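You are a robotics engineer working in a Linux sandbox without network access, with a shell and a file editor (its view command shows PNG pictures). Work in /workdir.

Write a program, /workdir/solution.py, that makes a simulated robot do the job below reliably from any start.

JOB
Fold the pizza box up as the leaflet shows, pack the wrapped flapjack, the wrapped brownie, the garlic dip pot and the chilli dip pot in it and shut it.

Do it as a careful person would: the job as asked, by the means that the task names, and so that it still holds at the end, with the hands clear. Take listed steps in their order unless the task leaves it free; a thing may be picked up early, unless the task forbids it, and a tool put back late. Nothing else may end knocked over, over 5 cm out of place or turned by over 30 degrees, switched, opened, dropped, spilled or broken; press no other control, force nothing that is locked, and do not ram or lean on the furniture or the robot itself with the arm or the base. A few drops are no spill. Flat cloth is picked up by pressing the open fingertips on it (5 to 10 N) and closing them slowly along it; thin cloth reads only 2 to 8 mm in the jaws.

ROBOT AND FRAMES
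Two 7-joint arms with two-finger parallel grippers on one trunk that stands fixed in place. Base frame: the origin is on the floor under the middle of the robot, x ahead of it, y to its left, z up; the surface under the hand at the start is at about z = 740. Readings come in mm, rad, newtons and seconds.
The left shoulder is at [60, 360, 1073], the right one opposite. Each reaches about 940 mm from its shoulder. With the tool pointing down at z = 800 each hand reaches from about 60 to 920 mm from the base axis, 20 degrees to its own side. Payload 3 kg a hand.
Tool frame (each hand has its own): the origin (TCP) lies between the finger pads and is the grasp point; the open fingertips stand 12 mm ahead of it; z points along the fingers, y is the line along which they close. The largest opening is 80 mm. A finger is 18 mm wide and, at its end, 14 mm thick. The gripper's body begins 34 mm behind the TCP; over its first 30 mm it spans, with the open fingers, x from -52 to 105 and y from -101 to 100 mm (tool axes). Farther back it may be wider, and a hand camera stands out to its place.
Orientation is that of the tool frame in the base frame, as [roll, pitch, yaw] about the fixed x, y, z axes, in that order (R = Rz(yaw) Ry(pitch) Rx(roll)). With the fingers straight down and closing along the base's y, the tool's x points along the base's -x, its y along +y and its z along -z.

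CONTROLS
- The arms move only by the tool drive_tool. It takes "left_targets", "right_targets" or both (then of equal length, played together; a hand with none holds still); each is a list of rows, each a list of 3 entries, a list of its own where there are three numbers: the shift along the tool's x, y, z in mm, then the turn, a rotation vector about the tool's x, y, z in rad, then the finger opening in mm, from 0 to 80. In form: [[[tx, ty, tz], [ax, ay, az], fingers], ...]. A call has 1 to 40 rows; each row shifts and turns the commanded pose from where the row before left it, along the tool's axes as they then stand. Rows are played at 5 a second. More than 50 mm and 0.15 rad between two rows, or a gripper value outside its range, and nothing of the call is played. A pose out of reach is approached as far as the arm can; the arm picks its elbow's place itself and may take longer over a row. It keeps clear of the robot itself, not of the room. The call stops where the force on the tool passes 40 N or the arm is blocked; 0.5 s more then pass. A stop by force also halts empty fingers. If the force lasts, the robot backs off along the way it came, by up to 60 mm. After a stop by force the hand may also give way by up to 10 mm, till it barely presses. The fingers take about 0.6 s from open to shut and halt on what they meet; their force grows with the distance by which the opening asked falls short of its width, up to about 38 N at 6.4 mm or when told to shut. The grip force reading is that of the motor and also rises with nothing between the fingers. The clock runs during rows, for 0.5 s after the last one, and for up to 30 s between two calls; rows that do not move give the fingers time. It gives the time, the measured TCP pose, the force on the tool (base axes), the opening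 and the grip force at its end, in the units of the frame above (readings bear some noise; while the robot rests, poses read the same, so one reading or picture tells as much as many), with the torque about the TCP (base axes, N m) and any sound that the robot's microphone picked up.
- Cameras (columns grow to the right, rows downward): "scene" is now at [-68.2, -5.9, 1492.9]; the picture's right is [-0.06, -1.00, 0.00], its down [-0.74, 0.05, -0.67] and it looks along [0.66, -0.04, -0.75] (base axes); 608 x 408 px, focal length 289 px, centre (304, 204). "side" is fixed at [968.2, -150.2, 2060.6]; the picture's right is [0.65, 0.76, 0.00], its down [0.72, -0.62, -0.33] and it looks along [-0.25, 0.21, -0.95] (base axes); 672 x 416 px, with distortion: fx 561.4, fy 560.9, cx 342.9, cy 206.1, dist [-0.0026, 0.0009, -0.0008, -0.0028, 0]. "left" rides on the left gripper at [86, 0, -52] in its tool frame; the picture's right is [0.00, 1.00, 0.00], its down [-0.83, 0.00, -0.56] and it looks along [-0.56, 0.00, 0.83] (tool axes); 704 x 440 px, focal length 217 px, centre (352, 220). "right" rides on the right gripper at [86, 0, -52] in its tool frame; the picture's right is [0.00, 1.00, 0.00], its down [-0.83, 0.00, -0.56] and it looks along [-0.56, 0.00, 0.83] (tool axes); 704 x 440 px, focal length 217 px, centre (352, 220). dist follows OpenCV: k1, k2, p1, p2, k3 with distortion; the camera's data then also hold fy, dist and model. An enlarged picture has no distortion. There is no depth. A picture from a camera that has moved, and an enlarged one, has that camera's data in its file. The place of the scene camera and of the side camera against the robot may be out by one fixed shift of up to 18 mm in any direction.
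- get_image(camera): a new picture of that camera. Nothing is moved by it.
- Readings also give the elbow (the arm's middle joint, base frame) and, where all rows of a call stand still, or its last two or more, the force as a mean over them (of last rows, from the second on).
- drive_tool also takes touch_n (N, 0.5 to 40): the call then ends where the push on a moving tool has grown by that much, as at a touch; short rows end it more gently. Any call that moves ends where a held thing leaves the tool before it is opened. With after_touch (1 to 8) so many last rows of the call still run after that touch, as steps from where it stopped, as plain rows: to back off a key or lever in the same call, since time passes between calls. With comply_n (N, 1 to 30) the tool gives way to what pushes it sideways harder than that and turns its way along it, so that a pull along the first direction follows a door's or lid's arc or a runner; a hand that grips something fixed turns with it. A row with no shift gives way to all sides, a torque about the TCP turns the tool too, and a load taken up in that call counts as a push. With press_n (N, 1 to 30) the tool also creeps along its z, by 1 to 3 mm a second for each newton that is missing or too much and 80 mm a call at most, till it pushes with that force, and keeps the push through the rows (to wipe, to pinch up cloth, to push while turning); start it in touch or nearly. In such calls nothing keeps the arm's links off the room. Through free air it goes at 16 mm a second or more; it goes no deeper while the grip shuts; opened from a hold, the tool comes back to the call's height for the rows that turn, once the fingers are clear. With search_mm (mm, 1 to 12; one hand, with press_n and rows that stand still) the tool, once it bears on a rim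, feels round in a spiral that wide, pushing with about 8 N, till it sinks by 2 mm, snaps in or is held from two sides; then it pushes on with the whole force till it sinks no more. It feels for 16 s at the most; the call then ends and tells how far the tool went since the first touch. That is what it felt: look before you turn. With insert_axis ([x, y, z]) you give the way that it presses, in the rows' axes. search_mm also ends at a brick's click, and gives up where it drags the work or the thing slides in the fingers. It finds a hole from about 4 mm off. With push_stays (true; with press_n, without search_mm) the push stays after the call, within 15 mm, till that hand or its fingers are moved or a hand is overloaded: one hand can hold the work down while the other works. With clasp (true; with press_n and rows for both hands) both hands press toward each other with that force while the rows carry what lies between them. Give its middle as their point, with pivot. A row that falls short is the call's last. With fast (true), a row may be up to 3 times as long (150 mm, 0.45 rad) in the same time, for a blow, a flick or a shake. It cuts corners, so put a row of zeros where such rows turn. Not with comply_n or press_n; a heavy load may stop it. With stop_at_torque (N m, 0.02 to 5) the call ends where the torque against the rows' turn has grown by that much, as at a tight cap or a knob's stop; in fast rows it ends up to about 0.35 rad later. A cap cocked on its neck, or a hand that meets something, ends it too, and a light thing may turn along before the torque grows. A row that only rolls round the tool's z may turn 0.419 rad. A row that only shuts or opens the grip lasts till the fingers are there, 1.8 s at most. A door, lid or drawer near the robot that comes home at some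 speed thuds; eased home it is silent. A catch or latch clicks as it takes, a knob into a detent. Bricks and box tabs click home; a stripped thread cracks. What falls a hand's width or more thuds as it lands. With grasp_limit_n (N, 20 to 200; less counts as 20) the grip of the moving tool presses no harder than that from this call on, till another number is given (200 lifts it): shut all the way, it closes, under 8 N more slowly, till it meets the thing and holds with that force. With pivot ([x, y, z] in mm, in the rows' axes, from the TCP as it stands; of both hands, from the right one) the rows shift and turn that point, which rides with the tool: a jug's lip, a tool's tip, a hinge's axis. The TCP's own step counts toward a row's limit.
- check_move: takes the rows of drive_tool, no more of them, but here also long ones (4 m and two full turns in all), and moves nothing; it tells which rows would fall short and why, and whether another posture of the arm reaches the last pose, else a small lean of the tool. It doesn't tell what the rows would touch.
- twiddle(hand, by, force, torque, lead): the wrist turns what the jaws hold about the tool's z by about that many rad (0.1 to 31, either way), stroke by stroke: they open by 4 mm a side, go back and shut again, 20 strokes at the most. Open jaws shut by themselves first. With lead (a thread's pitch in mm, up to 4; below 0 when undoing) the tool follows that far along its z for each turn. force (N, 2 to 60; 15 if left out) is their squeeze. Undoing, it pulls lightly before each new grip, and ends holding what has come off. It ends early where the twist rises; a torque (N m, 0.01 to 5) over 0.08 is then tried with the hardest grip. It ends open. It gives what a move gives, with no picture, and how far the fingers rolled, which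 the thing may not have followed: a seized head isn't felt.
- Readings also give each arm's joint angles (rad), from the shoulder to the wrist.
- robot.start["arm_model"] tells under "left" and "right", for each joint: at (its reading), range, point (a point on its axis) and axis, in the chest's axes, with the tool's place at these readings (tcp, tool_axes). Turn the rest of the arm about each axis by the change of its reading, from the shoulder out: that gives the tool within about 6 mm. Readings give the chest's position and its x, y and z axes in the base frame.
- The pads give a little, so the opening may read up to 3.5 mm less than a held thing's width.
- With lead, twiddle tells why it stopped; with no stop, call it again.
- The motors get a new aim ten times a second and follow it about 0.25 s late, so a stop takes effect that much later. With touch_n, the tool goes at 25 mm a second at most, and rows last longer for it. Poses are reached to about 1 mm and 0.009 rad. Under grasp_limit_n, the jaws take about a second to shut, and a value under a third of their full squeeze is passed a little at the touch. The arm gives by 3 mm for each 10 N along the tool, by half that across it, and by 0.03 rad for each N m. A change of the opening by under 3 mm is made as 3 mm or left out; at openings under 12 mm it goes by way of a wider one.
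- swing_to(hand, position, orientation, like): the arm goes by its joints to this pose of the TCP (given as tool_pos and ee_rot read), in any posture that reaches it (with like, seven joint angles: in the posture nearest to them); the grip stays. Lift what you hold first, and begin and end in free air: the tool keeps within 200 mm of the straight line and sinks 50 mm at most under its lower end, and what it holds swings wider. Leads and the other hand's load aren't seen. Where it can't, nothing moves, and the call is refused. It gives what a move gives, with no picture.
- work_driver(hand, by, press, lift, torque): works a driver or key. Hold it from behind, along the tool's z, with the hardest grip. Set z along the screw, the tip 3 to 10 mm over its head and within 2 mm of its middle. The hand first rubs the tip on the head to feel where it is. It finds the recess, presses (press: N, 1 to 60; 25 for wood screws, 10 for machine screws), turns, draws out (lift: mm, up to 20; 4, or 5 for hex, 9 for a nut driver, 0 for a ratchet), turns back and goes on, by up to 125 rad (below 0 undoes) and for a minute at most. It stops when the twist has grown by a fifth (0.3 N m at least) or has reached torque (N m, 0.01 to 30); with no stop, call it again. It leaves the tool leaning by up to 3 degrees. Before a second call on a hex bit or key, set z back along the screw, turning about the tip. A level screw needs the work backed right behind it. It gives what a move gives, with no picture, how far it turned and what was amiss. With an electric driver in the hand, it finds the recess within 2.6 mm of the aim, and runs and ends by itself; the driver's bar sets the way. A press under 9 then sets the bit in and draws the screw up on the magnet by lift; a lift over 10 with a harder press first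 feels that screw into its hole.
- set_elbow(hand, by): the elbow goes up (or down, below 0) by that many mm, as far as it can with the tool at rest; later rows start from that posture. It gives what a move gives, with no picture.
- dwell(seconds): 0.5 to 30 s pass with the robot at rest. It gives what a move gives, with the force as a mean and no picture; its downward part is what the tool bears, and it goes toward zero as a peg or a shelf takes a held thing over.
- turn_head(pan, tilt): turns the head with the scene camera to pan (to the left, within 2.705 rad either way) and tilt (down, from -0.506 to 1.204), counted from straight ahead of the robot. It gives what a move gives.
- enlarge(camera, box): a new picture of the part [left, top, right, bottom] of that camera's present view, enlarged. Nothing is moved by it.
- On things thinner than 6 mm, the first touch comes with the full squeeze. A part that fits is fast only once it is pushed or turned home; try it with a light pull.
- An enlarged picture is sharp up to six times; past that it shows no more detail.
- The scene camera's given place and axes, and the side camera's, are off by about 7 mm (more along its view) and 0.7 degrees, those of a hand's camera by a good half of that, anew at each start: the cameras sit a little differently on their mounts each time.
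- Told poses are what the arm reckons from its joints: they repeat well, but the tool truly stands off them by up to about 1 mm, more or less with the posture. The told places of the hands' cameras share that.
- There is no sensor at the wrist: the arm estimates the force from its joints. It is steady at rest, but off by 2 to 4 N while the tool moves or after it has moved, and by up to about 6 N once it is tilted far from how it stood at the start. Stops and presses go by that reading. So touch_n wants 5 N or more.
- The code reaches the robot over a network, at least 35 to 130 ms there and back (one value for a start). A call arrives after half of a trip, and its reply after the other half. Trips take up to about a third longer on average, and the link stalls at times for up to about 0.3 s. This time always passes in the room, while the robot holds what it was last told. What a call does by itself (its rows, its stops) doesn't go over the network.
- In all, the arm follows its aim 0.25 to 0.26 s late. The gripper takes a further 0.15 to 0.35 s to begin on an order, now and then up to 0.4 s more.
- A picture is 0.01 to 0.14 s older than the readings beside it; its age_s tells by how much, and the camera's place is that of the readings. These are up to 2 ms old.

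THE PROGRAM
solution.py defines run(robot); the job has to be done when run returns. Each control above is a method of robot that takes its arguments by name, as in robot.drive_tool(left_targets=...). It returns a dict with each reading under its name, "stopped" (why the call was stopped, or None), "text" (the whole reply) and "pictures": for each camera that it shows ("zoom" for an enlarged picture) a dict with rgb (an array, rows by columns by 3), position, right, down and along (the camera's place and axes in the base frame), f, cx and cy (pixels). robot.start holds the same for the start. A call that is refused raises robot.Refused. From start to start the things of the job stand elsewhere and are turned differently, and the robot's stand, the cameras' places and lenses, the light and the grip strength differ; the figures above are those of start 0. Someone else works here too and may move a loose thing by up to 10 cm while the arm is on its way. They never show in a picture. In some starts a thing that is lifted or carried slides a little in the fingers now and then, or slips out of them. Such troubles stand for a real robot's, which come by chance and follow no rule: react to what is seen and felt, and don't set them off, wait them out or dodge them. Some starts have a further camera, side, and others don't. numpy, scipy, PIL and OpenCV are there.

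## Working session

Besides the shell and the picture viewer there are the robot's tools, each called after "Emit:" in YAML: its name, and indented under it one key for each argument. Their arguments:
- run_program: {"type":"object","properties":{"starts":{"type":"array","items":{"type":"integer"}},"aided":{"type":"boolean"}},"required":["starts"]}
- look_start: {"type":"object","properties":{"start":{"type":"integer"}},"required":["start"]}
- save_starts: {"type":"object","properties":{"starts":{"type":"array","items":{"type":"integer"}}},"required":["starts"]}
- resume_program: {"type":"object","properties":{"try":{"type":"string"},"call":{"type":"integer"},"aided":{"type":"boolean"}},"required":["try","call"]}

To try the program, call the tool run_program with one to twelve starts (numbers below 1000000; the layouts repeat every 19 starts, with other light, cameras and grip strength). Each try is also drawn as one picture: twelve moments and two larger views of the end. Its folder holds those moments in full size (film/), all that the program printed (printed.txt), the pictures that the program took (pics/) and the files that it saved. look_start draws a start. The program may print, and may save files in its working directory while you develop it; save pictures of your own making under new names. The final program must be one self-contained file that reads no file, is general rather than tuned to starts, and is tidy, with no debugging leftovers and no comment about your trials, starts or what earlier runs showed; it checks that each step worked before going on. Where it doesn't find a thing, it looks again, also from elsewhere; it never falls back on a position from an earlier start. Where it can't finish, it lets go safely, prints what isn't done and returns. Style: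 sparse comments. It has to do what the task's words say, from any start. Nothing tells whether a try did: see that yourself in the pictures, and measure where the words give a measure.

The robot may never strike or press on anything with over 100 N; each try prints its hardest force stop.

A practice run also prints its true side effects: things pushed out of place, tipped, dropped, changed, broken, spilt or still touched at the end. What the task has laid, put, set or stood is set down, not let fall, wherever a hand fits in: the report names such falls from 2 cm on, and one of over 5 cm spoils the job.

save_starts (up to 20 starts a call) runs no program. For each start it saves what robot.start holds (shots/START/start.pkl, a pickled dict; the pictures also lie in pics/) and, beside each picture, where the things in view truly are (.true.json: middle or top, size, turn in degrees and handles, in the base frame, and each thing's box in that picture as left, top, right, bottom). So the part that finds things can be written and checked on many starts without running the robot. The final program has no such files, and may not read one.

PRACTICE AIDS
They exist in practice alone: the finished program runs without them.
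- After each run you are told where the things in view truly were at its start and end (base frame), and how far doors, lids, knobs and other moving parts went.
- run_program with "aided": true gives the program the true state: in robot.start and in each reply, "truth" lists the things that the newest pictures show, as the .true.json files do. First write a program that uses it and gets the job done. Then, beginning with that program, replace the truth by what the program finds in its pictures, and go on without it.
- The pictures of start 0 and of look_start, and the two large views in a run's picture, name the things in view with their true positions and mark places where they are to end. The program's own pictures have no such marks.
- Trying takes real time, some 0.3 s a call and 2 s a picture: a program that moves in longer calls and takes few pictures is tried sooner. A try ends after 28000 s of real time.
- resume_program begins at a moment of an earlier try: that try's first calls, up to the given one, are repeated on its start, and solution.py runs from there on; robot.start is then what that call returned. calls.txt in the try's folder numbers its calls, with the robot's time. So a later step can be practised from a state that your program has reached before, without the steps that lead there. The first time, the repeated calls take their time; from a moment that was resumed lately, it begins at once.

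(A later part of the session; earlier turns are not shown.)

```bash
cd /workdir && cat src/f_job.py
```

```text
GRIP_HEIGHT, CARRY_HEIGHT = 6, 55  # of the fingertips, over the food's underside and over the table
FINGERS = np.array([(x * (8.7 + .04 * k), y * (14 + .22 * k), -k) for x in (1, -1) for y in (1, -1) for k in (0, 24)])


class Job(Bench):
    def angle(self, crease):
        return self.box.fold.get(crease, 0)

    def expect(self, angles):
        self.box = self.box.bent(angles)

    def raise_side(self, side):
        """One hand holds the base; the other prises the side up by its edge and bends it well over."""
        arms, worker, holder = self.arms, *HANDS[::side]
        wide, upright, pad = 39.3, down(-10 * side), (-8.5, -40 * side, 12)

        def crease(box):
            return box.sub(91.5 * side, -72, 90 - 90 * side)

        def arc(angle, radius, lean=0, rise=0):
            return crease(self.box)((radius * cos(angle), 0, radius * sin(angle) + rise), rot_y(lean) @ upright, 80, pad)
        self.approach({holder: lambda box: crease(box)((-116, 0, 8), down(180, 18), 0),
                       worker: lambda box: crease(box)((wide + 12, 0, 12), upright, 80, pad)})
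        arms.press([holder], 20)
        push = 8
        if self.angle(('side', side)) < 8:
            arms.go({worker: [arc(0, wide + 6, rise=4)] + [arc(0, wide + d, rise=-2) for d in (5, 0, -push)] + STILL},
                    step=5)
            for _ in range(4):
                lack = 20 - arms.force(worker) @ crease(self.box).axes[:, 0]
                if lack < 2:
                    break
                push += min(4, lack / 1.7)
                arms.go({worker: [arc(0, wide - push, rise=-2)] + STILL * 2})
            arms.go({worker: [arc(a, wide - push, rise=.4 * push * sin(a)) for a in np.linspace(3.5, 35, 10)]})
            arms.go({worker: [arc(25, wide), arc(15, wide + 6), arc(0, wide + 6, rise=3)]}, step=12)
        push *= .7
        way = [arc(0, wide - d, rise=-1) for d in (-1, push / 2, push)] + [arc(a, wide - push, rise=-1) for a in (6, 12, 18)]
        way += [arc(26, wide - push, 2, -3), arc(34, wide - .8 * push, 6, -5), arc(43, wide - 5, 11, -6),
                arc(52, wide - 4, 16, -6)]
        arms.go({worker: way + [arc(a, wide - 7, 20) for a in np.linspace(62, 148, 8)]})
        for top in range(152, 173, 4):
            arms.go({worker: [arc(top, wide - 7, 20)] + STILL * 2})
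            if arms.load(worker) > 19:
                break
        arms.wait(4)
        arms.go({worker: [arc(a, wide - 7, 20) for a in np.linspace(top - 15, 65, 4)] + [arc(46, 54, 20)]})
        self.expect({('side', side): 90, ('front ear', side): -28, ('back ear', side): -28})

    def fold_ears(self, ear):
        arms, end = self.arms, 1 if ear == 'back ear' else -1
        worker, holder = HANDS[::end]
        starts = {side: min(-25, self.angle((ear, side))) for side in (1, -1) if self.angle((ear, side)) < 65}
        first = max(starts)

        def pushing(box, side, angle, gap=0):
            turn = end * side
            rotation = down(90 * turn, 10)
            along, out = vec(-sin(angle), turn * cos(angle), 0), vec(cos(angle), turn * sin(angle), 0)
            tip = (6, 0, 16) + 33 * along + (1.4 + gap - (FINGERS @ rotation.T @ out).min()) * out
            return box.sub(91.5 * side, 93.3 * end, 90 - 90 * side)(tip, rotation, 0)
        self.approach({holder: lambda box: box((0, -55 * end, 8), down(-90 * end, 12), 0),
                       worker: lambda box: pushing(box, first, starts[first], 8)})
        arms.press([holder], 12)
        for side, start in starts.items():
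            if side != first:
                arms.travel({worker: pushing(self.box, side, start, 8)}, 65)
            arms.go({worker: [pushing(self.box, side, a) for a in np.linspace(start + 10, 154, 10)]})
            arms.wait(4)
            arms.go({worker: [pushing(self.box, side, a, gap) for a, gap in ((135, 0), (110, 0), (85, 3))]})
            self.expect({(ear, side): 90})

    def tip_over(self, tip, rotation, crease, angle):
        """Pinches a wall and tips the box over a crease of its base, which bends that crease against the table."""
        def tipped(a, sink=0):
            frame = self.box.hinged(vec(0, crease, CARD / 2), rot_x(-np.sign(crease) * a))
            p, goal, _ = frame(tip, rotation)
            return p - (0, 0, sink), goal, None
        self.approach({'left': lambda box: box(tip, rotation, 36)})
        self.pinch('left', tipped(0))
        angles = np.linspace(0, angle, int(angle / 7) + 2)
        self.arms.go({'left': [tipped(a, 1) for a in angles[1:]]})
        self.arms.wait(3)
        self.arms.go({'left': [tipped(a) for a in angles[-2::-1]] + [(None, None, 36)] + STILL})

    def ease_front(self):
        self.tip_over((92, -30, 14), down(90), -96.5, 32)
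        self.expect({'front': 12})

    def hold_base(self, goal):
        self.approach({'left': lambda box: box((30, 62, 8), down(90, 18), 0), 'right': goal})
        self.arms.press(['left'], 18)

    def raise_front(self):
        wide, start = 83.5, self.angle('front')

        def pushing(box, x, z):
            return box.sub(-20, -96.5, -90)((x, 0, z), down(0, 7), 0, (-8.7, 0, 12))

        def arc(box, angle, gap=-4):
            return pushing(box, wide * cos(angle) + gap, max(3, wide * sin(angle) - 16))
        self.hold_base(lambda box: arc(box, start, 12))
        way = [arc(self.box, a) for a in np.linspace(start, 75, 9)] + [pushing(self.box, 0, 68)]
        self.arms.go({'right': way}, step=8)
        self.arms.wait(2)
        self.arms.go({'right': [pushing(self.box, x, z) for x, z in ((38, 65), (68, 65), (74, 100))]}, step=15)
        self.expect({'front': 46})

    def roll_front(self):
        """The back of one finger stands the wall up and tips it over; the jaws then close on it."""
        arms, start, curled = self.arms, self.angle('front'), self.angle('inner') > 30

        def pad(box, out, z, opening=50, lean=0):
            return box.sub(-49, -96.5, -90)((out, 0, z), down(-90, lean, 0), opening, (0, opening / 2, 12))

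        def edge(box, angle, gap=0):
            return pad(box, 83.5 * cos(angle) + 14 + gap, 83.5 * sin(angle) - 11)
        self.hold_base(lambda box: pad(box, -44, 22, 80) if curled else edge(box, start, 12))
        if curled:
            arms.go({'right': [pad(self.box, -77, 22, 80), pad(self.box, -45, 22, 48)]}, step=7)
        else:
            self.glance(['right'])
            box = self.box
            way = [edge(box, a) for a in np.linspace(start, 68, 3)] + [pad(box, 30, 77), pad(box, 15, 81)]
            arms.go({'right': way}, step=10)
            way = [pad(box, 14 - 41 * sin(a) + 1.4 * cos(a), 40.5 + 41 * cos(a) + 1.4 * sin(a), 50, a / 6)
                   for a in (10, 20, 30, 40, 48, 55)]
            arms.go({'right': way + [pad(box, -31, 55, 50, 12), pad(box, -39.5, 40, 50, 12)]}, step=7)
        self.expect({'front': 52, 'top': 55, 'inner': 62})
        for a in (15, 30, 45, 55, 65, 75, 85)[curled:]:
            out, lean = -6.8 - 32.5 * cos(a) - 1.4 * sin(a), 12 * max(0, 1 - a / 65)
            z = 40.5 - 32.5 * sin(a) + 1.4 * cos(a) - np.interp(a, (55, 75), (4, 0))
            arms.go({'right': [pad(self.box, out, z, (2.5 - out + 3 * (a < 20)) / cos(lean), lean)]}, step=6)
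            if arms.load('right') > 28:
                raise Trouble('the wall jams')
        self.latch_tabs()

    def latch_tabs(self):
        """Pinches the double wall and rocks it inward until both tabs have clicked into their slots."""
        arms = self.arms

        def astride(x, lean, opening, z=21.5):
            return self.box.sub(x, -96.5, -90)((-3.4, 0, z - lean * .08), down(-90, -lean, 0), opening, (0, 0, 4))
        arms.clicks = 0
        for x in (-49, 49):
            if x > 0:
                arms.go({'right': [astride(x, 0, 30, 60), astride(x, 0, 30, 17)]}, step=25)
            self.pinch('right', astride(x, 0, 0, 17))
            arms.go({'left': arms.up('left', 60) + [self.box((30, 220, 100), down(90, 18))]})
            for lean in (4, 8, 12, 16, 20):
                arms.go({'right': [astride(x, lean, 0)] + STILL * 2})
                if arms.clicks > 1:
                    break
            arms.go({'right': [astride(x, lean, 30)] + STILL + [astride(x, 0, 30, 60)]})
            if arms.clicks > 1:
                return self.expect({'front': 89.5, 'top': 80, 'inner': 99})

    def raise_back(self):
        self.tip_over((0, -93.1, 16), down(180), 96.5, 90)
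        self.expect({'back': 32})

    def on_lid(self, box, x, y, opening, turn=0):
        """The left hand in line with the lid, or with its flap turned by so much."""
        lid = box.bent({'flap': turn}).panels['flap']
        return lid((x, y, CARD / 2), rot_x(-90) @ down(180), opening)

    def fold_wing(self, side):
        """The left hand holds the lid up; a finger of the right one pushes the wing over and flat."""
        arms, rest = self.arms, self.angle('back')
        held = next((a for a in (36, 40, 44) if spare_reach(*at_wing(a), self.box.place[None]) > 20), 48)

        def holding(box, y, opening, back=rest):
            return self.on_lid(box.bent({'back': back}), 50 * side, y, opening)

        def pad(box, x, z):
            lid = box.bent({'back': held}).panels['lid']
            return lid((side * (86.5 + x), 270, CARD / 2 + z), down(-90, 15, 90 - 90 * side), 80, (0, -40 * side, 12))

        def edge(a, push):
            return pad(self.box, 31.5 * cos(a) - 2.1 - push * cos(15), 31.5 * sin(a) - 7.7 + push * sin(15))

        def face(a, radius=25):
            return pad(self.box, radius * cos(a) + 1.4 * sin(a), radius * sin(a) - 1.4 * cos(a))
        self.approach({'left': lambda box: holding(box, 385, 50), 'right': lambda box: pad(box, 50, 70)})
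        arms.go({'left': [holding(self.box, 305, 50)]})
        self.pinch('left', holding(self.box, 305, 0))
        arms.go({'left': [holding(self.box, 305, 0, a) for a in np.linspace(rest, held, 5)[1:]]})
        arms.go({'right': [edge(0, -8)]})
        arms.go({'right': [edge(0, 0), edge(0, 3)] + STILL}, step=4)
        arms.go({'right': [edge(a, 3) for a in (4, 8, 16, 24, 24, 34, 46, 58, 70, 70)]
                 + [face(a) for a in (90, 105, 120, 135, 150, 160)]})
        for z in (4, -1, -4, -7, -10):
            arms.go({'right': [pad(self.box, -24, z)] + STILL})
            if arms.load('right') > 14:
                break
        arms.wait(1)
        arms.go({'right': [face(160), face(135), face(110), face(85, 27), pad(self.box, 15, 45), pad(self.box, 15, 80)]})
        arms.go({'left': [holding(self.box, 305, 0, a) for a in np.linspace(held, rest, 5)[1:]]
                 + [(None, None, 50)] + STILL + [holding(self.box, 385, 50)]})
        self.expect({('wing', side): 98})

    def fold_flap(self):
        """Bends it part of the way only: it has to spring against the front wall to keep the lid shut."""
        start = self.angle('flap')
        self.approach({'left': lambda box: self.on_lid(box, 0, 385, 40, start)})
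        self.arms.go({'left': [self.on_lid(self.box, 0, 330.3, 40, start)]})
        self.pinch('left', self.on_lid(self.box, 0, 330.3, 0, start))
        self.arms.go({'left': [self.on_lid(self.box, 0, 330.3, 0, a) for a in np.linspace(start, 112, 15)[1:]]})
        self.arms.wait(4)
        self.arms.go({'left': [self.on_lid(self.box, 0, 330.3, 0, a) for a in np.linspace(112, 66, 7)[1:]]
                      + [(None, None, 24)] + STILL + [self.on_lid(self.box, 0, 380, 24, 66)]})
        self.expect({'flap': 64})

    def grip_heading(self, name):
        """Bars are taken across; pots so that the fingers keep clear of the other food and the walls."""
        item, food = self.food[name], FOOD[name]
        if not food.round:
            return 260 + wrap(item.yaw - 260, 180)

        def merit(heading):
            tips = item.point([(x, y * s, 0) for x in (-9, 9) for y in (34, 48) for s in (1, -1)]
                              @ rot_z(heading - item.yaw).T)
            gaps = [-FOOD[key].depth(FOOD[key].size, *other.local(tips).T[:2]).max()
                    for key, other in self.food.items() if key != name]
            walls = np.abs(np.abs(self.box.local(tips)[:, :2]).max(1) - 91).min() - 3
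            return min(14, walls, *gaps) - abs(heading - 250) / 30
        return max(range(170, 351, 5), key=merit)

    def spot(self, name):
        x, y, yaw = FOOD[name].spot
        return Frame(self.box.point((x, y, CARD)), self.box.axes @ rot_z(yaw))

    def lies_packed(self, name):
        item = self.see_food(name, self.spot(name))
        if item is not None:
            self.food[name] = item
        return item is not None and norm(item.origin - self.spot(name).origin) < 8

    def pick_up(self, name):
        """Returns the place to which it can be put back."""
        arms, width = self.arms, FOOD[name].size[1]

        def above(z):
            return Frame(self.food[name].origin, np.eye(3))((0, 0, z), down(self.grip_heading(name)), width + 14)
        for _ in range(4):
            arms.travel({'left': self.parked('left'), 'right': above(70)}, 80)
            item = self.see_food(name, self.food[name])
            steady = item is not None and norm((item.origin - self.food[name].origin)[:2]) < 12
            self.food[name] = item or self.find_food(name)
            if steady:
                break
        else:
            raise Trouble('it is not where it was')
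        arms.go({'right': [above(50), above(GRIP_HEIGHT)]}, step=15)
        arms.go({'right': [(None, None, 0)] + STILL * 2}, grasp_limit_n=20)
        if not width - 12 < arms.opening('right') < width + 5:
            raise Trouble('it is not in the jaws')
        return Frame(item.origin, rot_z(self.grip_heading(name) - 180))

    def set_down(self, place):
        """Lowers the food until something bears it, and lets go."""
        arms = self.arms

        def at(z):
            return place((0, 0, GRIP_HEIGHT + z), down(180))
        arms.travel({'right': at(0)}, CARRY_HEIGHT, land=False)
        arms.go({'right': [at(13)] + STILL * 2}, step=15)
        free = arms.force('right')[2]
        for z in (8, 4, 0):
            arms.go({'right': [at(z)] + STILL * 2})
            if arms.force('right')[2] - free > 6:
                break
        arms.go({'right': [(None, None, arms.opening('right') + 9)] + STILL * 2})
        arms.go({'right': [at(40), at(80)]}, step=25, grasp_limit_n=200)

    def pack(self, name):
        arms = self.arms
        home = self.pick_up(name)
        try:
            arms.go({'right': arms.up('right', CARRY_HEIGHT)}, step=15)
            arms.travel({'right': self.spot(name)((0, 0, 0), down(180))}, CARRY_HEIGHT, land=False)
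            self.glance(['right'])
            self.set_down(self.spot(name))
        except Trouble:
            if arms.grip['right'] == 0 and arms.opening('right') > 25:
                self.set_down(home)
            raise
        self.food[name] = self.spot(name)
        if not self.lies_packed(name):
            raise Trouble('it does not lie in its place')

    def count_food(self):
        for name in FOOD:
            self.arms.travel({'left': self.parked('left'), 'right': self.spot(name)((0, 0, 86), down(180))}, 80)
            if not self.lies_packed(name):
                self.pack(name)

    def lid_pose(self, box, back, lid, y, lean, opening=0, shift=0):
        """The left hand's forward finger on the outside of the lid, with these angles at the creases."""
        outer = 14 * (90 - lid > lean)
        spot = box.local(box.bent({'back': back, 'lid': lid}).panels['lid'].point((0, y + outer * (opening > 0), 0)))
        return box(spot + (0, shift, 0), down(180, lean, 90), opening, (0, -opening / 2 - outer, 12))

    def lower_lid(self):
        """The left hand brings the lid down while the right one first holds the box, then tucks the flap in."""
        arms, back, lid = self.arms, self.angle('back'), self.angle('lid')

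        def wall(box, opening):
            return box((-91.5, -58, 24), down(270, 18), opening)

        def behind(back, lid, lean, y=305):
            return self.lid_pose(self.box, back, lid, y, lean)

        def astride(lid, lean=26, shift=3):
            return self.lid_pose(self.box, 90, lid, 205.6, lean, 80, shift)

        def tucking(y, z=50):
            return self.box((0, y, z), down(270, 20), 0, (-8.7, 0, 12))
        self.approach({'left': lambda box: self.lid_pose(box, back + 3, lid, 400, 30), 'right': lambda box: wall(box, 20)})
        self.pinch('right', wall(self.box, 0))
        arms.go({'left': [behind(back - 8, lid, 53, 350), behind(back - 8, lid, 53)]})
        arms.go({'left': [behind(a, lid, np.interp(a, (40, 90), (53, 45))) for a in np.linspace(back, 90, 9)]
                 + [behind(90, a, 45) for a in np.linspace(lid, max(lid, 32), 5)[1:]]})
        lid = max(lid, 32) + 3
        arms.go({'left': [behind(90, lid - 2, 42, 289), behind(90, lid - 1, 38, 254),
                          self.lid_pose(self.box, 90, lid, 205.6, 34, 40), astride(lid, 32, 0)] + STILL}, step=20)
        arms.go({'right': [wall(self.box, 20)] + STILL})
        arms.go({'right': [self.box((-91.5, -72, 70), down(270, 20)), self.box((-60, -190, 80), down(270, 20), 0),
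                           tucking(-160, 60)]})
        arms.go({'left': [astride(a, np.interp(a, (35, 60), (32, 26)), np.interp(a, (35, 70), (0, 3)))
                          for a in np.linspace(lid, 77, 8)[1:]] + STILL})
        arms.go({'right': [tucking(-115)]})
        arms.go({'right': [tucking(-82)]}, step=5)
        arms.go({'left': [astride(a) for a in (79, 81, 83, 85)] + STILL})
        arms.go({'right': [tucking(-100), tucking(-120, 75)]}, step=12)
        arms.go({'right': [tucking(-60, 80), tucking(-60, 62)]})
        arms.go({'right': [tucking(-60, 47)]}, step=4)
        arms.go({'left': [astride(65, shift=12), self.box((0, 120, 130), down(180, 25, 90))]})
        arms.wait(3)
        arms.go({'right': [tucking(-60, 58)]}, step=4)
        self.expect({'back': 87, 'lid': 93, 'flap': 86})

    def let_go(self):
        """Opens the jaws a little and draws both hands back along their fingers."""
        arms = self.arms
        with suppress(Trouble):
            arms.go({hand: [(None, None, arms.opening(hand) + 14)] + STILL * 2 for hand in HANDS}, grasp_limit_n=200)
        for hand in HANDS:
            p, rotation = arms.aim[hand]
            with suppress(Trouble):
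                arms.go({hand: [(p - 50 * rotation[:, 2], None, None)]}, step=15)

    def steps(self):
        """Each step: its name, the room it needs, its action and the angles at which its creases should rest."""
        return [
            *[(f'{name} side up', FOR_SIDES, partial(self.raise_side, side), {('side', side): (78, 105)})
              for name, side in (('first', 1), ('second', -1))],
            *[(f'{ear}s in', FOR_WALLS, partial(self.fold_ears, ear), {(ear, 1): (65, 180), (ear, -1): (65, 180)})
              for ear in ('back ear', 'front ear')],
            ('front wall eased', FOR_WALLS, self.ease_front, {'front': (7, 100)}),
            ('front wall up', FOR_WALLS, self.raise_front, {'front': (33, 100)}),
            ('front wall rolled over', FOR_WALLS, self.roll_front, {'front': (80, 100)}),
            ('back wall up', FOR_LID, self.raise_back, {'back': (24, 100)}),
            *[(f'{name} wing in', FOR_LID, partial(self.fold_wing, side), {('wing', side): (88, 125)})
              for name, side in (('first', 1), ('second', -1))],
            ('flap in', FOR_LID, self.fold_flap, {'flap': (50, 100)}),
            *[(f'{name} packed', FOR_LID, partial(self.pack, name), {}) for name in FOOD],
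            ('food counted', FOR_LID, self.count_food, {}),
            ('lid shut', FOR_LID, self.lower_lid, {'back': (80, 100), 'lid': (82, 105)}),
        ]

    def carry_out(self, name, needs, action, angles):
        """Tries the step until the cameras show that it has worked."""
        for _ in range(4):
            try:
                self.settle(needs)
                action()
                if not angles:
                    return True
            except Trouble as trouble:
                print(f'{name}: {trouble}')
                self.let_go()
            self.survey(*angles)
            if angles and all(low < self.angle(crease) < high for crease, (low, high) in angles.items()):
                return True
        return False

    def start(self):
        self.calibrate()
        for name in FOOD:
            self.find_food(name)
        self.survey()


def run(robot):
    job = Job(robot)
    steps = job.steps()
    try:
        job.start()
        while steps and job.carry_out(*steps[0]):
            del steps[0]
    except Lost as thing:
        print(f'Cannot find {thing}.')
    except (Trouble, robot.Refused) as trouble:
        print(f'Stopped: {trouble}')
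    if steps:
        job.let_go()
        print('Not done: ' + ', '.join(step[0] for step in steps))
    else:
        print('The box is folded, packed and shut.')
```

```bash
cd /workdir && ls runs | tail -8; W=190 ./R 053*_14 "#### first" "#### back" 2>/dev/null | head -90 || true; ls -d runs/053*
```

```text
048_start7
049_start7
050_start7
051_start7
052_start1
053_start1
053_start14
053_start9
runs/053_start1
runs/053_start14
runs/053_start9
```

```bash
cd /workdir && cat fake2.py F2 vv.py
```

```text
"""dry run of src/ with perfect vision: python3 fake2.py 7,9 [v]"""
import sys,glob
exec(open('fake.py').read().split("if __name__")[0])
SRC=''.join(open(f).read() for f in sorted(glob.glob('src/[a-f]_*.py')))
open('/tmp/sol.py','w').write(SRC)
G={}; exec(compile(SRC,'solution.py','exec'),G)
Job,Arms,Box,Frame,View=[G[k] for k in('Job','Arms','Box','Frame','View')]
def setup(n,quiet):
    f=Fake(n,quiet); j=Job(f); T={t['name']:t for t in f.start['truth']}; t=T['pizza box']
    V={c:View(c,f.start['pictures'][c],np.eye(3) if c=='scene' else j.arms.pose(c)[1],np.zeros(6),None,G['robot_solids'](j.arms,c)) for c in ('scene','left','right')}
    j.box=Box((*t['centre'][:2],t['yaw']),{}); b=G['search'](V['scene'],j.box,[t['yaw']])
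    G['fit'](list(V.values()),b,errors=j.errors,reaches=(30,22,16,10,6,4,3))
    j.food={k:Frame.flat(*T[k]['centre'][:2],T[k]['yaw'],750) for k in G['FOOD']}; j.packed=set()
    j.table.update(V['scene'],j.box,j.food.values())
    j.glance=lambda h:None; j.find_food=lambda n:j.food[n]; j.see_food=lambda n,g:g
    def survey(*a):
        x,y=np.clip(j.box.origin[:2],(500,40),(570,260)); j.arms.travel(j.overhead(x,y),j.clear_height())
        for h in f.q: j.arms.untwist(h)
        if os.environ.get('NOM'):
            v=A(eval(os.environ['NOM']))
            for h,k in (('left',1),('right',-1)):
                q=f.q[h].copy(); q[:6]=v*A([k,1,k,1,k,1]); q[6]=-.785-k*.785
                f.q[h]=f.arm[h].ik(*f.cmd[h],q,40)[0]
        if os.environ.get('QL'): print(f.n,*[f.q[h].round(2).tolist() for h in f.q])
    j.survey=survey
    def press(hands,n): j.arms.go({h:[(j.arms.aim[h][0]-(0,0,3),None,None)] for h in hands})
    j.arms.press=press; j.pinch=lambda h,g,*a:j.arms.go({h:[(*g[:2],0)]})
    j.arms.opening=lambda h:44; j.arms.load=lambda h:20; j.arms.force=lambda h:np.array([0,0,0.])
    return f,j
if __name__=='__main__':
  for n in sys.argv[1].split(','):
    f,j=setup(int(n),len(sys.argv)<3 or (2 if sys.argv[2]=='q' else 0))
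    for x,turn in ((480,0),(600,175),(540,90)): j.arms.travel(j.overhead(x,140,turn),200)
    last=j.box.place; o=[f'{n}: {last.round()}']
    for step in j.steps():
        j.carry_out(*step)
        if np.abs(j.box.place-last).max()>1: last=j.box.place; o.append(f'{step[0]} {last.round()} m{j.table.margin(step[1],last[None])[0]:.0f}')
    print(*o,'| time',round(f.t),'calls',f.n,'low',f.low.round(),'issues',len(f.issues),'j6',*[f'{a}@{b}' for a,b in f.j6.values()],'swings',f.sw,'j5',*[f'{a}@{b}' for a,b in f.j5.values()])
#!/bin/bash
(for n in 0 1 2 3 4 5 6 7 8 9; do python3 fake2.py $n | awk -v k=${1:-3} '/^!!/{if(c++<k)print;next}{print}'; done > /tmp/a.txt & for n in 10 11 12 13 14 15 16 17 18; do python3 fake2.py $n | awk -v k=${1:-3} '/^!!/{if(c++<k)print;next}{print}'; done > /tmp/b.txt; wait; cat /tmp/a.txt /tmp/b.txt | sed -E 's/<carry_out:[0-9]*//; s/first side up|back ears in|back wall up|hh,ha,aa,table//g; s/ +/ /g; s/\.([] ])/\1/g')
"""offline views of a run"""
import glob,json,pickle,zlib,sys,os
from PIL import Image
exec(''.join(open(f).read() for f in sorted(glob.glob('/workdir/src/[a-f]_*.py'))))
np.set_printoptions(precision=1,suppress=True,linewidth=200)
KEY = {('side', -1): 'Ls', ('side', 1): 'Rs', ('front ear', -1): 'Lfe', ('front ear', 1): 'Rfe', ('back ear', -1): 'Lbe', ('back ear', 1): 'Rbe', 'front': 'Fw', 'top': 'Top', 'inner': 'In', 'back': 'Bw', 'lid': 'Lid', ('wing', -1): 'Lw', ('wing', 1): 'Rw', 'flap': 'Fl'}
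class Rob:
    def __init__(s,r): s.start=r
def picture(d,n):
    ns=[int(l.split()[0]) for l in open(d+'/calls.txt') if 'get_image' in l or 'enlarge' in l]
    fs=sorted((f for f in glob.glob(f'{d}/pics/*.png') if '/000_' not in f),key=lambda f:int(os.path.basename(f).split('_')[0]))
    f=fs[ns.index(n)-len(ns)]; p={k:np.array(v) for k,v in json.load(open(f[:-3]+'json')).items()}; p['rgb']=np.array(Image.open(f).convert('RGB')); return p
_V={}
def meta(run):
    d=sorted(glob.glob(f'/workdir/runs/{run}*'))[0]
    if d not in _V: _V[d]=pickle.load(open(d+'/views.pkl','rb'))
    return d,_V[d]
def load(run,n):
    d,V=meta(run); m=V[n]; c=m['camera']; arms=Arms(Rob(m['reading']))
    v=View(c,picture(d,n),arms.pose(c)[1] if c in HANDS else np.eye(3),m['errors'][c],m['white'],robot_solids(arms,c)); v.pic=picture(d,n)['rgb']; v.m=m
    v.believed=Box(m['place'],m['fold'])
    t=m['true']
    if 'box' in t: v.true=Box((*t['box'][:2],t['box'][3]),{k:t.get(s,0) for k,s in KEY.items()})
    return v
def draw(v,box,k=2,reach=4,crop=True):
    im=cv2.resize(v.pic,None,fx=k,fy=k,interpolation=cv2.INTER_CUBIC); P=lambda p:tuple(np.int32((p+.5)*k))
    e=Edges(v,box,reach); spots=v.pixels(edge_points(box,v.eye.origin)); miss=np.full(len(e.seen),99.); miss[e.seen]=e.misses(box)
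    for p in spots[~e.use]: cv2.circle(im,P(p.clip(-9,3000)),0,(0,0,255),-1)
    for p,m,s in zip(spots[e.use],miss,e.scale): cv2.circle(im,P(p),1,(0,255,0) if abs(m)<max(2,s) else (255,255,0) if m<99 else (255,0,0),-1)
    if crop:
        lo=np.clip(spots.min(0)-15,0,v.size[::-1])*k; hi=np.clip(spots.max(0)+15,0,v.size[::-1])*k; im=im[int(lo[1]):int(hi[1]),int(lo[0]):int(hi[0])]
    return im
def show(ims,cols=2):
    h=max(i.shape[0] for i in ims); w=max(i.shape[1] for i in ims); M=np.zeros((h*((len(ims)+cols-1)//cols),w*min(cols,len(ims)),3),np.uint8)
    for k,i in enumerate(ims): M[k//cols*h:k//cols*h+i.shape[0],k%cols*w:k%cols*w+i.shape[1]]=i
    I=Image.fromarray(M); I.thumbnail((1500,1100)); I.save('/workdir/v/a.png')
if __name__=='__main__':
    vs=[load(sys.argv[1],int(n)) for n in sys.argv[2].split(',')]
    show([draw(v,getattr(v,sys.argv[3] if len(sys.argv)>3 else 'true')) for v in vs])
```

```bash
cd /workdir && W=190 ./R 053_start14 "#### first" "#### back" | head -80
```

```text
#### first side up @19 t=17.5
 == move to [580 200 85] margin [-118.5] -> [39.4] edge 296.0
[20 20] travel:189<approach:747 l[110 -45 75]F[0 0 1]o0 r[-109 75 75]F[1 1 2]o0 
 == glance @22 [621.3 212.9 128.4] err [0.3 -0.1 0.4] [0.96] 
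[23 22] travel:189<approach:749 l[111 -46 8]F[0 0 0]o0 r[-110 75 8]F[0 0 0]o0 
[24 24] press:206<slide:774 l[110 -46 3]F[1 1 5]o0 r[-110 75 3]F[0 0 2]o0 
[25 25] press:212<slide:774 l[110 -46 3]F[1 2 7]o0 r[-110 75 3]F[0 3 8]o0 
[26 33] slide:777<settle:765 l[65 -69 3]F[4 1 8]o0 r[-14 169 3]F[-4 -3 7]o0 box=[585 202 741 91 0]
[27 36] travel:189<survey:722 l[139 23 250]F[-1 -1 0]o0 r[-140 -2 251]F[0 0 1]o0 
 == survey @30 [585.3 201.9 91.2] err [0.3 -0.1 0.2] [0.95] 
[31 39] travel:189<approach:747 l[144 -113 75]F[0 0 1]o80 r[-24 -71 76]F[0 0 0]o0 
 == glance @33 [585.9 202.8 91.3] err [0.9 0.8 0.3] [0.99] 
[34 42] travel:189<approach:749 l[144 -113 11]F[0 0 0]o80 r[-24 -71 9]F[0 0 1]o0 
[35 44] press:206<raise_side:843 r[-24 -72 6]F[-2 3 12]o0 
[36 45] press:212<raise_side:843 r[-24 -73 6]F[-4 4 15]o0 
[37 46] press:212<raise_side:843 r[-23 -73 6]F[-4 6 19]o0 
[38 48] raise_side:846 l[131 -114 1]F[14 -1 3]o80 (rF[-6 5 19]) box=[587 202 741 91 0]
[39 50] raise_side:853 l[129 -114 1]F[16 -1 3]o80 (rF[-8 5 19]) box=[587 200 741 92 0]
[40 51] raise_side:853 l[128 -114 1]F[20 0 5]o80 (rF[-8 4 19]) 
[41 53] raise_side:854 l[115 -113 18]F[0 -1 0]o80 (rF[-6 1 18]) Rs=3.9
[42 55] raise_side:855 l[139 -113 4]F[0 0 0]o80 (rF[-7 1 19]) 
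[43 59] raise_side:860 l[69 -113 22]F[5 1 11]o80 (rF[-7 1 18]) box=[588 198 741 92 0] Rbe=-4.4 Rs=137.2 Rfe=-4.4
[44 60] raise_side:862 l[67 -113 20]F[5 2 13]o80 (rF[-7 1 19]) Rbe=-14.0 Rs=141.2 Rfe=-14.0
[45 61] raise_side:862 l[67 -113 19]F[5 2 15]o80 (rF[-7 1 19]) Rbe=-19.1 Rs=143.2 Rfe=-19.2
[46 62] raise_side:862 l[66 -114 18]F[5 3 17]o80 (rF[-7 1 18]) Rbe=-27.0 Rs=146.0 Rfe=-27.0
[47 63] raise_side:862 l[65 -113 17]F[5 3 18]o80 (rF[-7 1 18]) Rbe=-34.5 Rs=148.5 Rfe=-34.5
[48 68] wait:136<raise_side:865 (lF[3 1 14]) (rF[-7 1 19]) Rbe=-65.3 Rs=156.5 Rfe=-65.3
[49 70] raise_side:866 l[130 -113 38]F[-2 -1 1]o80 (rF[-5 0 18]) Rbe=-31.5 Rs=90.9 Rfe=-31.5
[50 73] travel:189<survey:722 l[141 13 250]F[0 0 0]o80 r[-140 20 250]F[1 1 0]o0 
 == survey @53 [587.1 198.4 92.3] err [0.1 -0.6 0.3] [0.97] Rs 95/90.9 
#### second side up @53 t=73.0
[54 77] travel:189<approach:747 l[25 -72 76]F[-1 -2 1]o0 r[-144 -112 76]F[1 0 -1]o80 
 == glance @56 [586.8 198.6 92.2] err [-0.2 -0.4 0.2] [0.99] 
[57 79] travel:189<approach:749 l[25 -72 7]F[-2 -1 1]o0 r[-144 -112 12]F[0 0 1]o80 
[58 82] press:206<raise_side:843 l[25 -73 6]F[-2 3 18]o0 
[59 84] raise_side:846 (lF[1 1 18]) r[-129 -114 0]F[-12 0 4]o80 box=[589 200 741 93 0]
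[60 85] raise_side:853 (lF[3 1 18]) r[-127 -114 1]F[-16 0 6]o80 box=[589 202 741 93 0]
[61 86] raise_side:853 (lF[5 0 18]) r[-126 -115 0]F[-16 0 6]o80 
[62 87] raise_side:853 (lF[7 1 18]) r[-124 -115 0]F[-18 0 5]o80 box=[589 205 741 93 0]
[63 90] raise_side:854 r[-120 -113 9]F[0 0 0]o80 STOP stopped in row 9 (left hand): the force on the tool passed its limit at 40 N (the readings are from ['stopped in row 9 (left hand): the 
PRINT second side up: stopped in row 9 (left hand): the force on the tool passed its limit at 40 N (the readings are from after the stop); the commanded pose is now the measured one
[64 91] let_go:1166 l[31 -75 6]F[-1 -2 2]o24 r[-121 -114 8]F[1 0 -1]o80 box=[590 209 741 93 0]
[65 93] let_go:1170 l[46 -74 54]F[-1 -2 0]o24 
[66 94] let_go:1170 r[-121 -114 58]F[0 -1 -1]o80 
[67 96] travel:189<survey:722 l[145 10 259]F[0 -1 0]o24 r[-139 22 249]F[1 0 0]o80 
 == survey @70 [589.7 208.7 92.6] err [-0.3 -0.3 -0.4] [0.95] Ls -0/0.2 
 == move to [580 200 85] margin [4.8] -> [39.4] edge 296.0
[71 100] travel:189<approach:747 l[98 -2 84]F[1 0 3]o36 r[-392 178 230]F[2 0 0]o80 
 == glance @72 [591.2 208.5 92.2] err [1.2 -0.5 -0.8] [1.0] 
[73 102] travel:189<approach:749 l[99 -3 24]F[0 -1 0]o36 
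[74 104] pinch:752<carry:784 l[99 -2 24]F[0 -1 0]o2 box=[589 216 742 92 0]
[75 107] carry:786<settle:763 l[90 -3 24]F[1 -1 0]o2 box=[578 208 742 85 0]
[76 108] carry:788<settle:763 l[99 -2 24]F[1 -1 0]o36 
[77 112] travel:189<survey:722 l[142 21 258]F[1 0 1]o36 r[-141 -3 249]F[1 0 -1]o80 
 == survey @80 [578.6 207.7 85.3] err [0.6 -0.3 0.3] [0.96] 
[81 115] travel:189<approach:747 l[30 -74 83]F[-1 0 1]o0 r[-145 -114 75]F[0 0 0]o80 
 == glance @83 [578.3 208. 85.3] err [0.3 -0. 0.3] [0.99] 
[84 117] travel:189<approach:749 l[32 -74 15]F[-2 -1 1]o0 r[-145 -114 11]F[2 -1 -1]o80 
[85 119] press:206<raise_side:843 l[31 -75 6]F[-1 -1 3]o0 
[86 120] press:212<raise_side:843 l[31 -75 6]F[-1 2 10]o0 
[87 121] press:212<raise_side:843 l[31 -75 6]F[-1 6 19]o0 
[88 124] raise_side:846 (lF[1 3 18]) r[-130 -116 0]F[-9 -2 4]o79 box=[580 209 741 85 0]
[89 125] raise_side:853 (lF[4 2 17]) r[-128 -117 0]F[-15 0 7]o80 box=[581 211 741 85 0]
[90 126] raise_side:853 (lF[6 1 17]) r[-126 -118 0]F[-17 0 9]o80 box=[581 213 741 86 0]
[91 127] raise_side:853 (lF[7 1 17]) r[-125 -117 0]F[-18 -1 9]o80 
[92 130] raise_side:854 (lF[4 -2 17]) r[-112 -112 17]F[1 1 1]o80 box=[581 215 741 85 0]
[93 131] raise_side:855 (lF[5 0 17]) r[-139 -113 3]F[1 0 0]o80 
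[94 135] raise_side:860 (lF[5 -1 16]) r[-66 -113 16]F[0 -1 -1]o80 
[95 136] raise_side:862 (lF[5 -1 17]) r[-65 -114 14]F[0 0 0]o80 
[96 138] raise_side:862 (lF[5 -1 17]) r[-64 -114 11]F[0 -1 0]o80 
[97 139] raise_side:862 (lF[5 -1 17]) r[-64 -114 10]F[0 -1 0]o80 
[98 140] raise_side:862 (lF[5 -1 16]) r[-63 -114 9]F[0 -1 3]o79 
[99 141] raise_side:862 (lF[5 -1 16]) r[-63 -114 8]F[0 -1 5]o79 
[100 142] raise_side:862 (lF[5 -1 16]) r[-63 -114 8]F[-3 0 8]o80 
[101 147] wait:136<raise_side:865 (lF[5 -1 16]) (rF[-3 0 8]) 
[102 148] raise_side:866 (lF[5 0 17]) r[-132 -114 37]F[1 -1 0]o80 
[103 151] travel:189<survey:722 l[142 19 258]F[1 -1 0]o0 r[-141 -4 249]F[1 1 0]o80 
 == survey @106 [580.4 214.2 84.4] err [-0.6 0.2 0.4] [0.97] Ls 2/0.0 
[107 154] travel:189<approach:747 l[30 -74 83]F[0 -2 2]o0 r[-146 -114 76]F[0 1 1]o80 
 == glance @109 [581.2 212.6 84.4] err [0.2 -1.4 0.4] [0.94] 
```

```bash
cd /workdir && W=190 ./R 053_start1 "#### first" "#### back" | head -60
```

```text
#### first side up @19 t=18.4
 == move to [550 250 90] margin [-101.9] -> [19.8] edge 248.0
[20 22] travel:189<approach:747 l[110 75 75]F[2 0 -2]o0 r[-110 -45 74]F[0 1 0]o0 
 == glance @22 [602.6 188. 29.6] err [0.6 1. 0.6] [0.97] 
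[23 24] travel:189<approach:749 l[110 75 8]F[2 0 2]o0 r[-110 -45 8]F[0 0 2]o0 
[24 26] press:206<slide:774 l[110 75 4]F[1 3 5]o0 r[-110 -45 4]F[0 0 5]o0 
[25 27] press:212<slide:774 l[110 75 4]F[-1 4 10]o0 r[-110 -45 3]F[-2 -1 9]o0 
[26 35] slide:777<settle:765 l[-25 211 4]F[5 -2 9]o0 r[-30 -39 4]F[-2 -4 9]o0 box=[562 251 741 82 0]
[27 37] travel:189<survey:722 l[140 1 250]F[0 -2 -1]o0 r[-141 0 250]F[-1 0 0]o0 
 == survey @30 [560.8 252.1 81.8] err [-0.2 1.1 -0.2] [0.99] 
 == move to [550 250 90] margin [5.6] -> [19.8] edge 248.0
[31 41] travel:189<approach:747 l[110 75 75]F[1 -1 -1]o0 r[-111 -45 74]F[0 0 1]o0 
 == glance @33 [561.2 252.2 81.8] err [0.2 1.2 -0.2] [0.97] 
[34 43] travel:189<approach:749 l[109 75 8]F[2 1 -1]o0 r[-110 -46 9]F[1 0 2]o0 
[35 45] press:206<slide:774 l[109 76 4]F[1 2 5]o0 r[-110 -46 4]F[-1 2 5]o0 
[36 46] press:212<slide:774 l[109 76 4]F[1 3 8]o0 r[-110 -46 4]F[-3 3 10]o0 
[37 54] slide:777<settle:765 l[94 99 3]F[2 -3 9]o0 r[-106 -52 4]F[0 -2 9]o0 box=[553 250 741 89 0]
[38 57] travel:189<survey:722 l[140 1 250]F[0 -2 0]o0 r[-141 0 250]F[1 -1 1]o0 
 == survey @41 [551.9 250.4 89.2] err [-0.1 0.4 0.2] [0.98] 
[42 60] travel:189<approach:747 l[144 -112 74]F[0 -1 0]o80 r[-25 -72 76]F[0 1 1]o0 
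 == glance @44 [552.7 250.3 89.2] err [0.7 0.3 0.2] [0.99] 
[45 63] travel:189<approach:749 l[144 -112 12]F[1 0 1]o80 r[-25 -72 8]F[1 0 1]o0 
[46 65] press:206<raise_side:843 r[-23 -74 6]F[-2 2 12]o0 
[47 66] press:212<raise_side:843 r[-23 -74 6]F[-2 3 18]o0 
[48 68] press:212<raise_side:843 r[-23 -74 6]F[-3 3 19]o0 
[49 70] raise_side:846 l[132 -113 1]F[14 0 4]o80 (rF[-4 3 20]) 
[50 71] raise_side:853 l[130 -113 1]F[18 0 4]o80 (rF[-9 5 22]) 
[51 73] raise_side:854 l[124 -112 19]F[18 0 0]o80 (rF[-12 6 22]) box=[555 246 741 90 0] Rs=27.4
[52 75] raise_side:855 l[138 -112 4]F[0 -3 0]o80 (rF[-7 3 21]) Rs=7.8
[53 79] raise_side:860 l[69 -112 22]F[11 3 10]o80 (rF[-7 2 20]) Rs=138.4 Rbe=-6.5 Rfe=-6.5
[54 80] raise_side:862 l[67 -112 20]F[11 2 11]o80 (rF[-7 3 21]) Rs=142.2 Rbe=-16.5 Rfe=-16.6
[55 81] raise_side:862 l[67 -112 19]F[11 2 12]o80 (rF[-7 2 20]) Rs=144.7 Rbe=-23.2 Rfe=-23.2
[56 83] raise_side:862 l[66 -113 18]F[11 3 14]o80 (rF[-7 2 20]) Rs=147.5 Rbe=-30.6 Rfe=-30.6
[57 84] raise_side:862 l[65 -112 16]F[11 4 15]o80 (rF[-7 2 20]) Rs=151.7 Rbe=-46.7 Rfe=-46.8
[58 85] raise_side:862 l[63 -112 13]F[8 7 13]o80 (rF[-7 2 20]) Rs=158.1 Rbe=-70.2 Rfe=-66.9
[59 86] raise_side:862 l[63 -112 13]F[8 8 17]o80 (rF[-7 2 20]) 
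[60 91] wait:136<raise_side:865 (lF[7 8 17]) (rF[-6 2 20]) Rbe=-71.9
[61 92] raise_side:866 l[130 -112 38]F[1 1 -1]o80 (rF[-6 2 20]) Rs=93.9 Rbe=-39.7 Rfe=-36.9
[62 95] travel:189<survey:722 l[140 3 250]F[-2 -2 1]o80 r[-140 -2 250]F[1 0 1]o0 
 == survey @65 [554.6 248.1 90.] err [-0.4 1.1 -0.] [0.99] Rs 92/93.9 
#### second side up @65 t=95.2
[66 98] travel:189<approach:747 l[24 -72 74]F[2 -1 0]o0 r[-144 -113 76]F[0 0 0]o80 
 == glance @68 [554.7 247.9 89.8] err [-0.3 0.9 -0.2] [1.0] 
[69 101] travel:189<approach:749 l[24 -71 7]F[1 -1 -1]o0 r[-145 -113 12]F[1 0 1]o80 
[70 104] press:206<raise_side:843 l[24 -73 6]F[1 5 16]o0 
[71 106] raise_side:846 (lF[4 3 16]) r[-130 -116 1]F[-11 -2 6]o80 box=[557 248 741 90 0]
[72 107] raise_side:853 (lF[6 2 14]) r[-128 -117 1]F[-16 -1 8]o80 box=[557 250 741 90 0]
[73 108] raise_side:853 (lF[8 1 14]) r[-126 -118 1]F[-18 -1 9]o80 
[74 111] raise_side:854 (lF[10 2 15]) r[-121 -115 15]F[-14 0 -2]o80 box=[557 256 741 90 0] Ls=20.0
[75 112] raise_side:855 (lF[6 1 15]) r[-139 -113 4]F[1 0 1]o80 box=[557 253 741 89 0] Ls=3.7
[76 116] raise_side:860 (lF[7 0 14]) r[-68 -113 20]F[-7 2 8]o80 box=[557 255 741 89 0] Ls=135.9 Lbe=-2.6 Lfe=-2.6
[77 118] raise_side:862 (lF[7 0 15]) r[-67 -113 19]F[-9 3 10]o80 Ls=138.9 Lbe=-9.0 Lfe=-9.0
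[78 119] raise_side:862 (lF[7 0 14]) r[-66 -113 18]F[-9 3 12]o80 Ls=141.8 Lbe=-15.7 Lfe=-15.8
[79 120] raise_side:862 (lF[7 -1 14]) r[-65 -114 17]F[-10 4 14]o80 Ls=144.0 Lbe=-21.2 Lfe=-21.3
[80 121] raise_side:862 (lF[7 -1 14]) r[-64 -114 16]F[-10 4 16]o80 Ls=146.7 Lbe=-28.0 Lfe=-28.0
[81 126] wait:136<raise_side:865 (lF[7 -1 14]) (rF[-9 4 15]) Ls=148.6 Lbe=-36.8 Lfe=-36.9
[82 128] raise_side:866 (lF[5 0 16]) r[-130 -113 38]F[0 1 3]o80 Ls=87.2 Lbe=-15.7 Lfe=-15.7
[83 131] travel:189<survey:722 l[139 1 249]F[1 -1 1]o0 r[-140 -1 250]F[0 1 1]o80 box=[557 253 742 89 0]
[84 133] untwist:196<survey:724 r[-140 0 250]F[-1 0 2]o80 [0.6 0.5 0.2 1.6 -0.1 1.1 -0.8] 
 == survey @87 [556.1 253.5 89.2] err [-0.9 0.5 0.2] [0.98] Ls 96/87.1 
```

```bash
cd /workdir && W=150 ./S 053_start9 | sed -n '/#### back ear/,$p' | head -70
```

```text
#### back ears in @155 t=239.3
 == move to [520 320 -10] margin [-224.6] -> [31.5] edge 244.0
 == glance @157 [551.5 295.4 84.3] err [-1.5 0.4 -0.7] [1.0] 
 == survey @165 [524.1 327.9 -9.2] err [-0.9 -1.1 -0.2] [0.93] 
 == glance @168 [524.4 328.3 -9.5] err [-0.6 -0.7 -0.5] [0.94] 
 == survey @182 [524.9 328.5 -9.3] err [-1.1 -0.5 -0.3] [0.97] Rbe 88/88.1 Lbe 88/85.2 
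#### front ears in @182 t=285.5
 == glance @185 [524.9 328.6 -9.3] err [-1.1 -0.4 -0.3] [0.92] 
 == survey @200 [525.1 329. -9.3] err [-0.9 -0. -0.3] [1.0] Rfe 87/88.0 Lfe 92/90.1 
#### front wall eased @200 t=317.7
 == glance @202 [523.9 326.5 -9.5] err [-2.1 -2.5 -0.5] [1.0] 
 == survey @211 [527.8 326.8 -8.7] err [-1.2 -0.2 0.3] [1.0] Fw 12/12.0 
#### front wall up @211 t=334.7
 == move to [530 300 -5] margin [-4.] -> [4.] edge 244.0
 == glance @213 [527.1 325.1 -8.8] err [-1.9 -1.9 0.2] [0.99] 
 == survey @221 [533.8 299.9 -4.4] err [-1.2 -1.1 0.6] [1.0] 
 == move to [530 300 -5] margin [-4.] -> [4.] edge 244.0
 == glance @223 [533.4 298.2 -4.5] err [-1.6 -2.8 0.5] [1.0] 
 == survey @231 [534.2 301.1 -4.7] err [-0.8 -0.9 0.3] [1.0] 
 == move to [530 300 -5] margin [-4.] -> [4.] edge 244.0
 == glance @233 [533.8 299.2 -4.7] err [-1.2 -2.8 0.3] [1.0] 
 == survey @241 [533.8 300.4 -4.5] err [-1.2 -0.6 0.5] [0.99] 
 == glance @244 [533.8 300.7 -4.4] err [-1.2 -0.3 0.6] [0.99] 
[245 388] travel:189<approach:749 l[32 68 16]F[-1 -2 -1]o0 r[-20 -199 2]F[0 -1 -1]o10 STOP stopped in row 6 (right hand): the force on the tool passed
PRINT front wall up: stopped in row 6 (right hand): the force on the tool passed its limit at 42 N (the readings are from after the stop); the command
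 == survey @253 [534. 300.9 -4.5] err [-1. -0.1 0.5] [0.99] Fw 12/11.6 
 == move to [530 300 -5] margin [-4.] -> [4.] edge 244.0
 == glance @255 [533.3 298.4 -4.7] err [-1.7 -2.6 0.3] [1.0] 
 == survey @263 [531.1 301.8 -4.7] err [-0.9 -1.2 0.3] [1.0] 
 == move to [530 300 -5] margin [-4.] -> [4.] edge 244.0
 == glance @265 [530.5 300.1 -4.7] err [-1.5 -2.9 0.3] [1.0] 
 == survey @273 [531. 302. -5.] err [-1. -1. -0.] [1.0] 
 == move to [530 300 -5] margin [-4.] -> [4.] edge 244.0
 == glance @275 [530.6 300.5 -5.1] err [-1.4 -2.5 -0.1] [1.0] 
 == survey @283 [530.8 301.7 -4.9] err [-1.2 -1.3 0.1] [0.99] 
 == move to [530 300 -5] margin [-4.] -> [4.] edge 244.0
 == glance @285 [530.2 300. -5.] err [-1.8 -3. 0.] [1.0] 
 == survey @293 [531.1 301.9 -5.1] err [-0.9 -1.1 -0.1] [1.0] 
 == glance @296 [530.8 301.7 -4.9] err [-1.2 -1.3 0.1] [0.98] 
 == survey @306 [532.3 304.2 -5.4] err [-0.7 -0.8 0.6] [0.99] Fw 45/44.5 
#### front wall rolled over @306 t=476.4
 == glance @309 [531.7 303.6 -5.4] err [-1.3 -1.4 0.6] [0.98] 
 ## glance raised Trouble the box is not where it was
PRINT front wall rolled over: the box is not where it was
 == survey @319 [532.6 304.3 -5.3] err [-1.4 -0.7 0.7] [0.53, 1.0] Fw 45/44.5 
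 == glance @322 [532.3 303.8 -5.4] err [-1.7 -1.2 0.6] [0.98] 
 ## glance raised Trouble the box is not where it was
PRINT front wall rolled over: the box is not where it was
 == survey @333 [533. 304.5 -5.3] err [-1. -0.5 0.7] [0.5, 1.0] Fw 45/44.4 
 == glance @336 [532.4 303.7 -5.4] err [-1.6 -1.3 0.6] [0.98] 
 ## glance raised Trouble the box is not where it was
PRINT front wall rolled over: the box is not where it was
 == survey @347 [533. 304.7 -5.3] err [-1. -0.3 0.7] [0.5, 1.0] Fw 44/44.4 
 == glance @350 [532.7 303.8 -5.4] err [-1.3 -1.2 0.6] [0.99] 
 ## glance raised Trouble the box is not where it was
PRINT front wall rolled over: the box is not where it was
 == survey @361 [533.5 305.1 -5.3] err [-0.5 0.1 0.7] [0.5, 0.99] Fw 45/44.3 
PRINT Not done: front wall rolled over, back wall up, first wing in, second wing in, flap in, wrapped flapjack packed, wrapped brownie packed, garlic 
END 556.5 cpu 21 {'box': array([534., 305., 742., -6., 0.]), 'wrapped flapjack': array([504., -4., 761., -86., 0.]), 'wrapped brownie': array([581., 1
```

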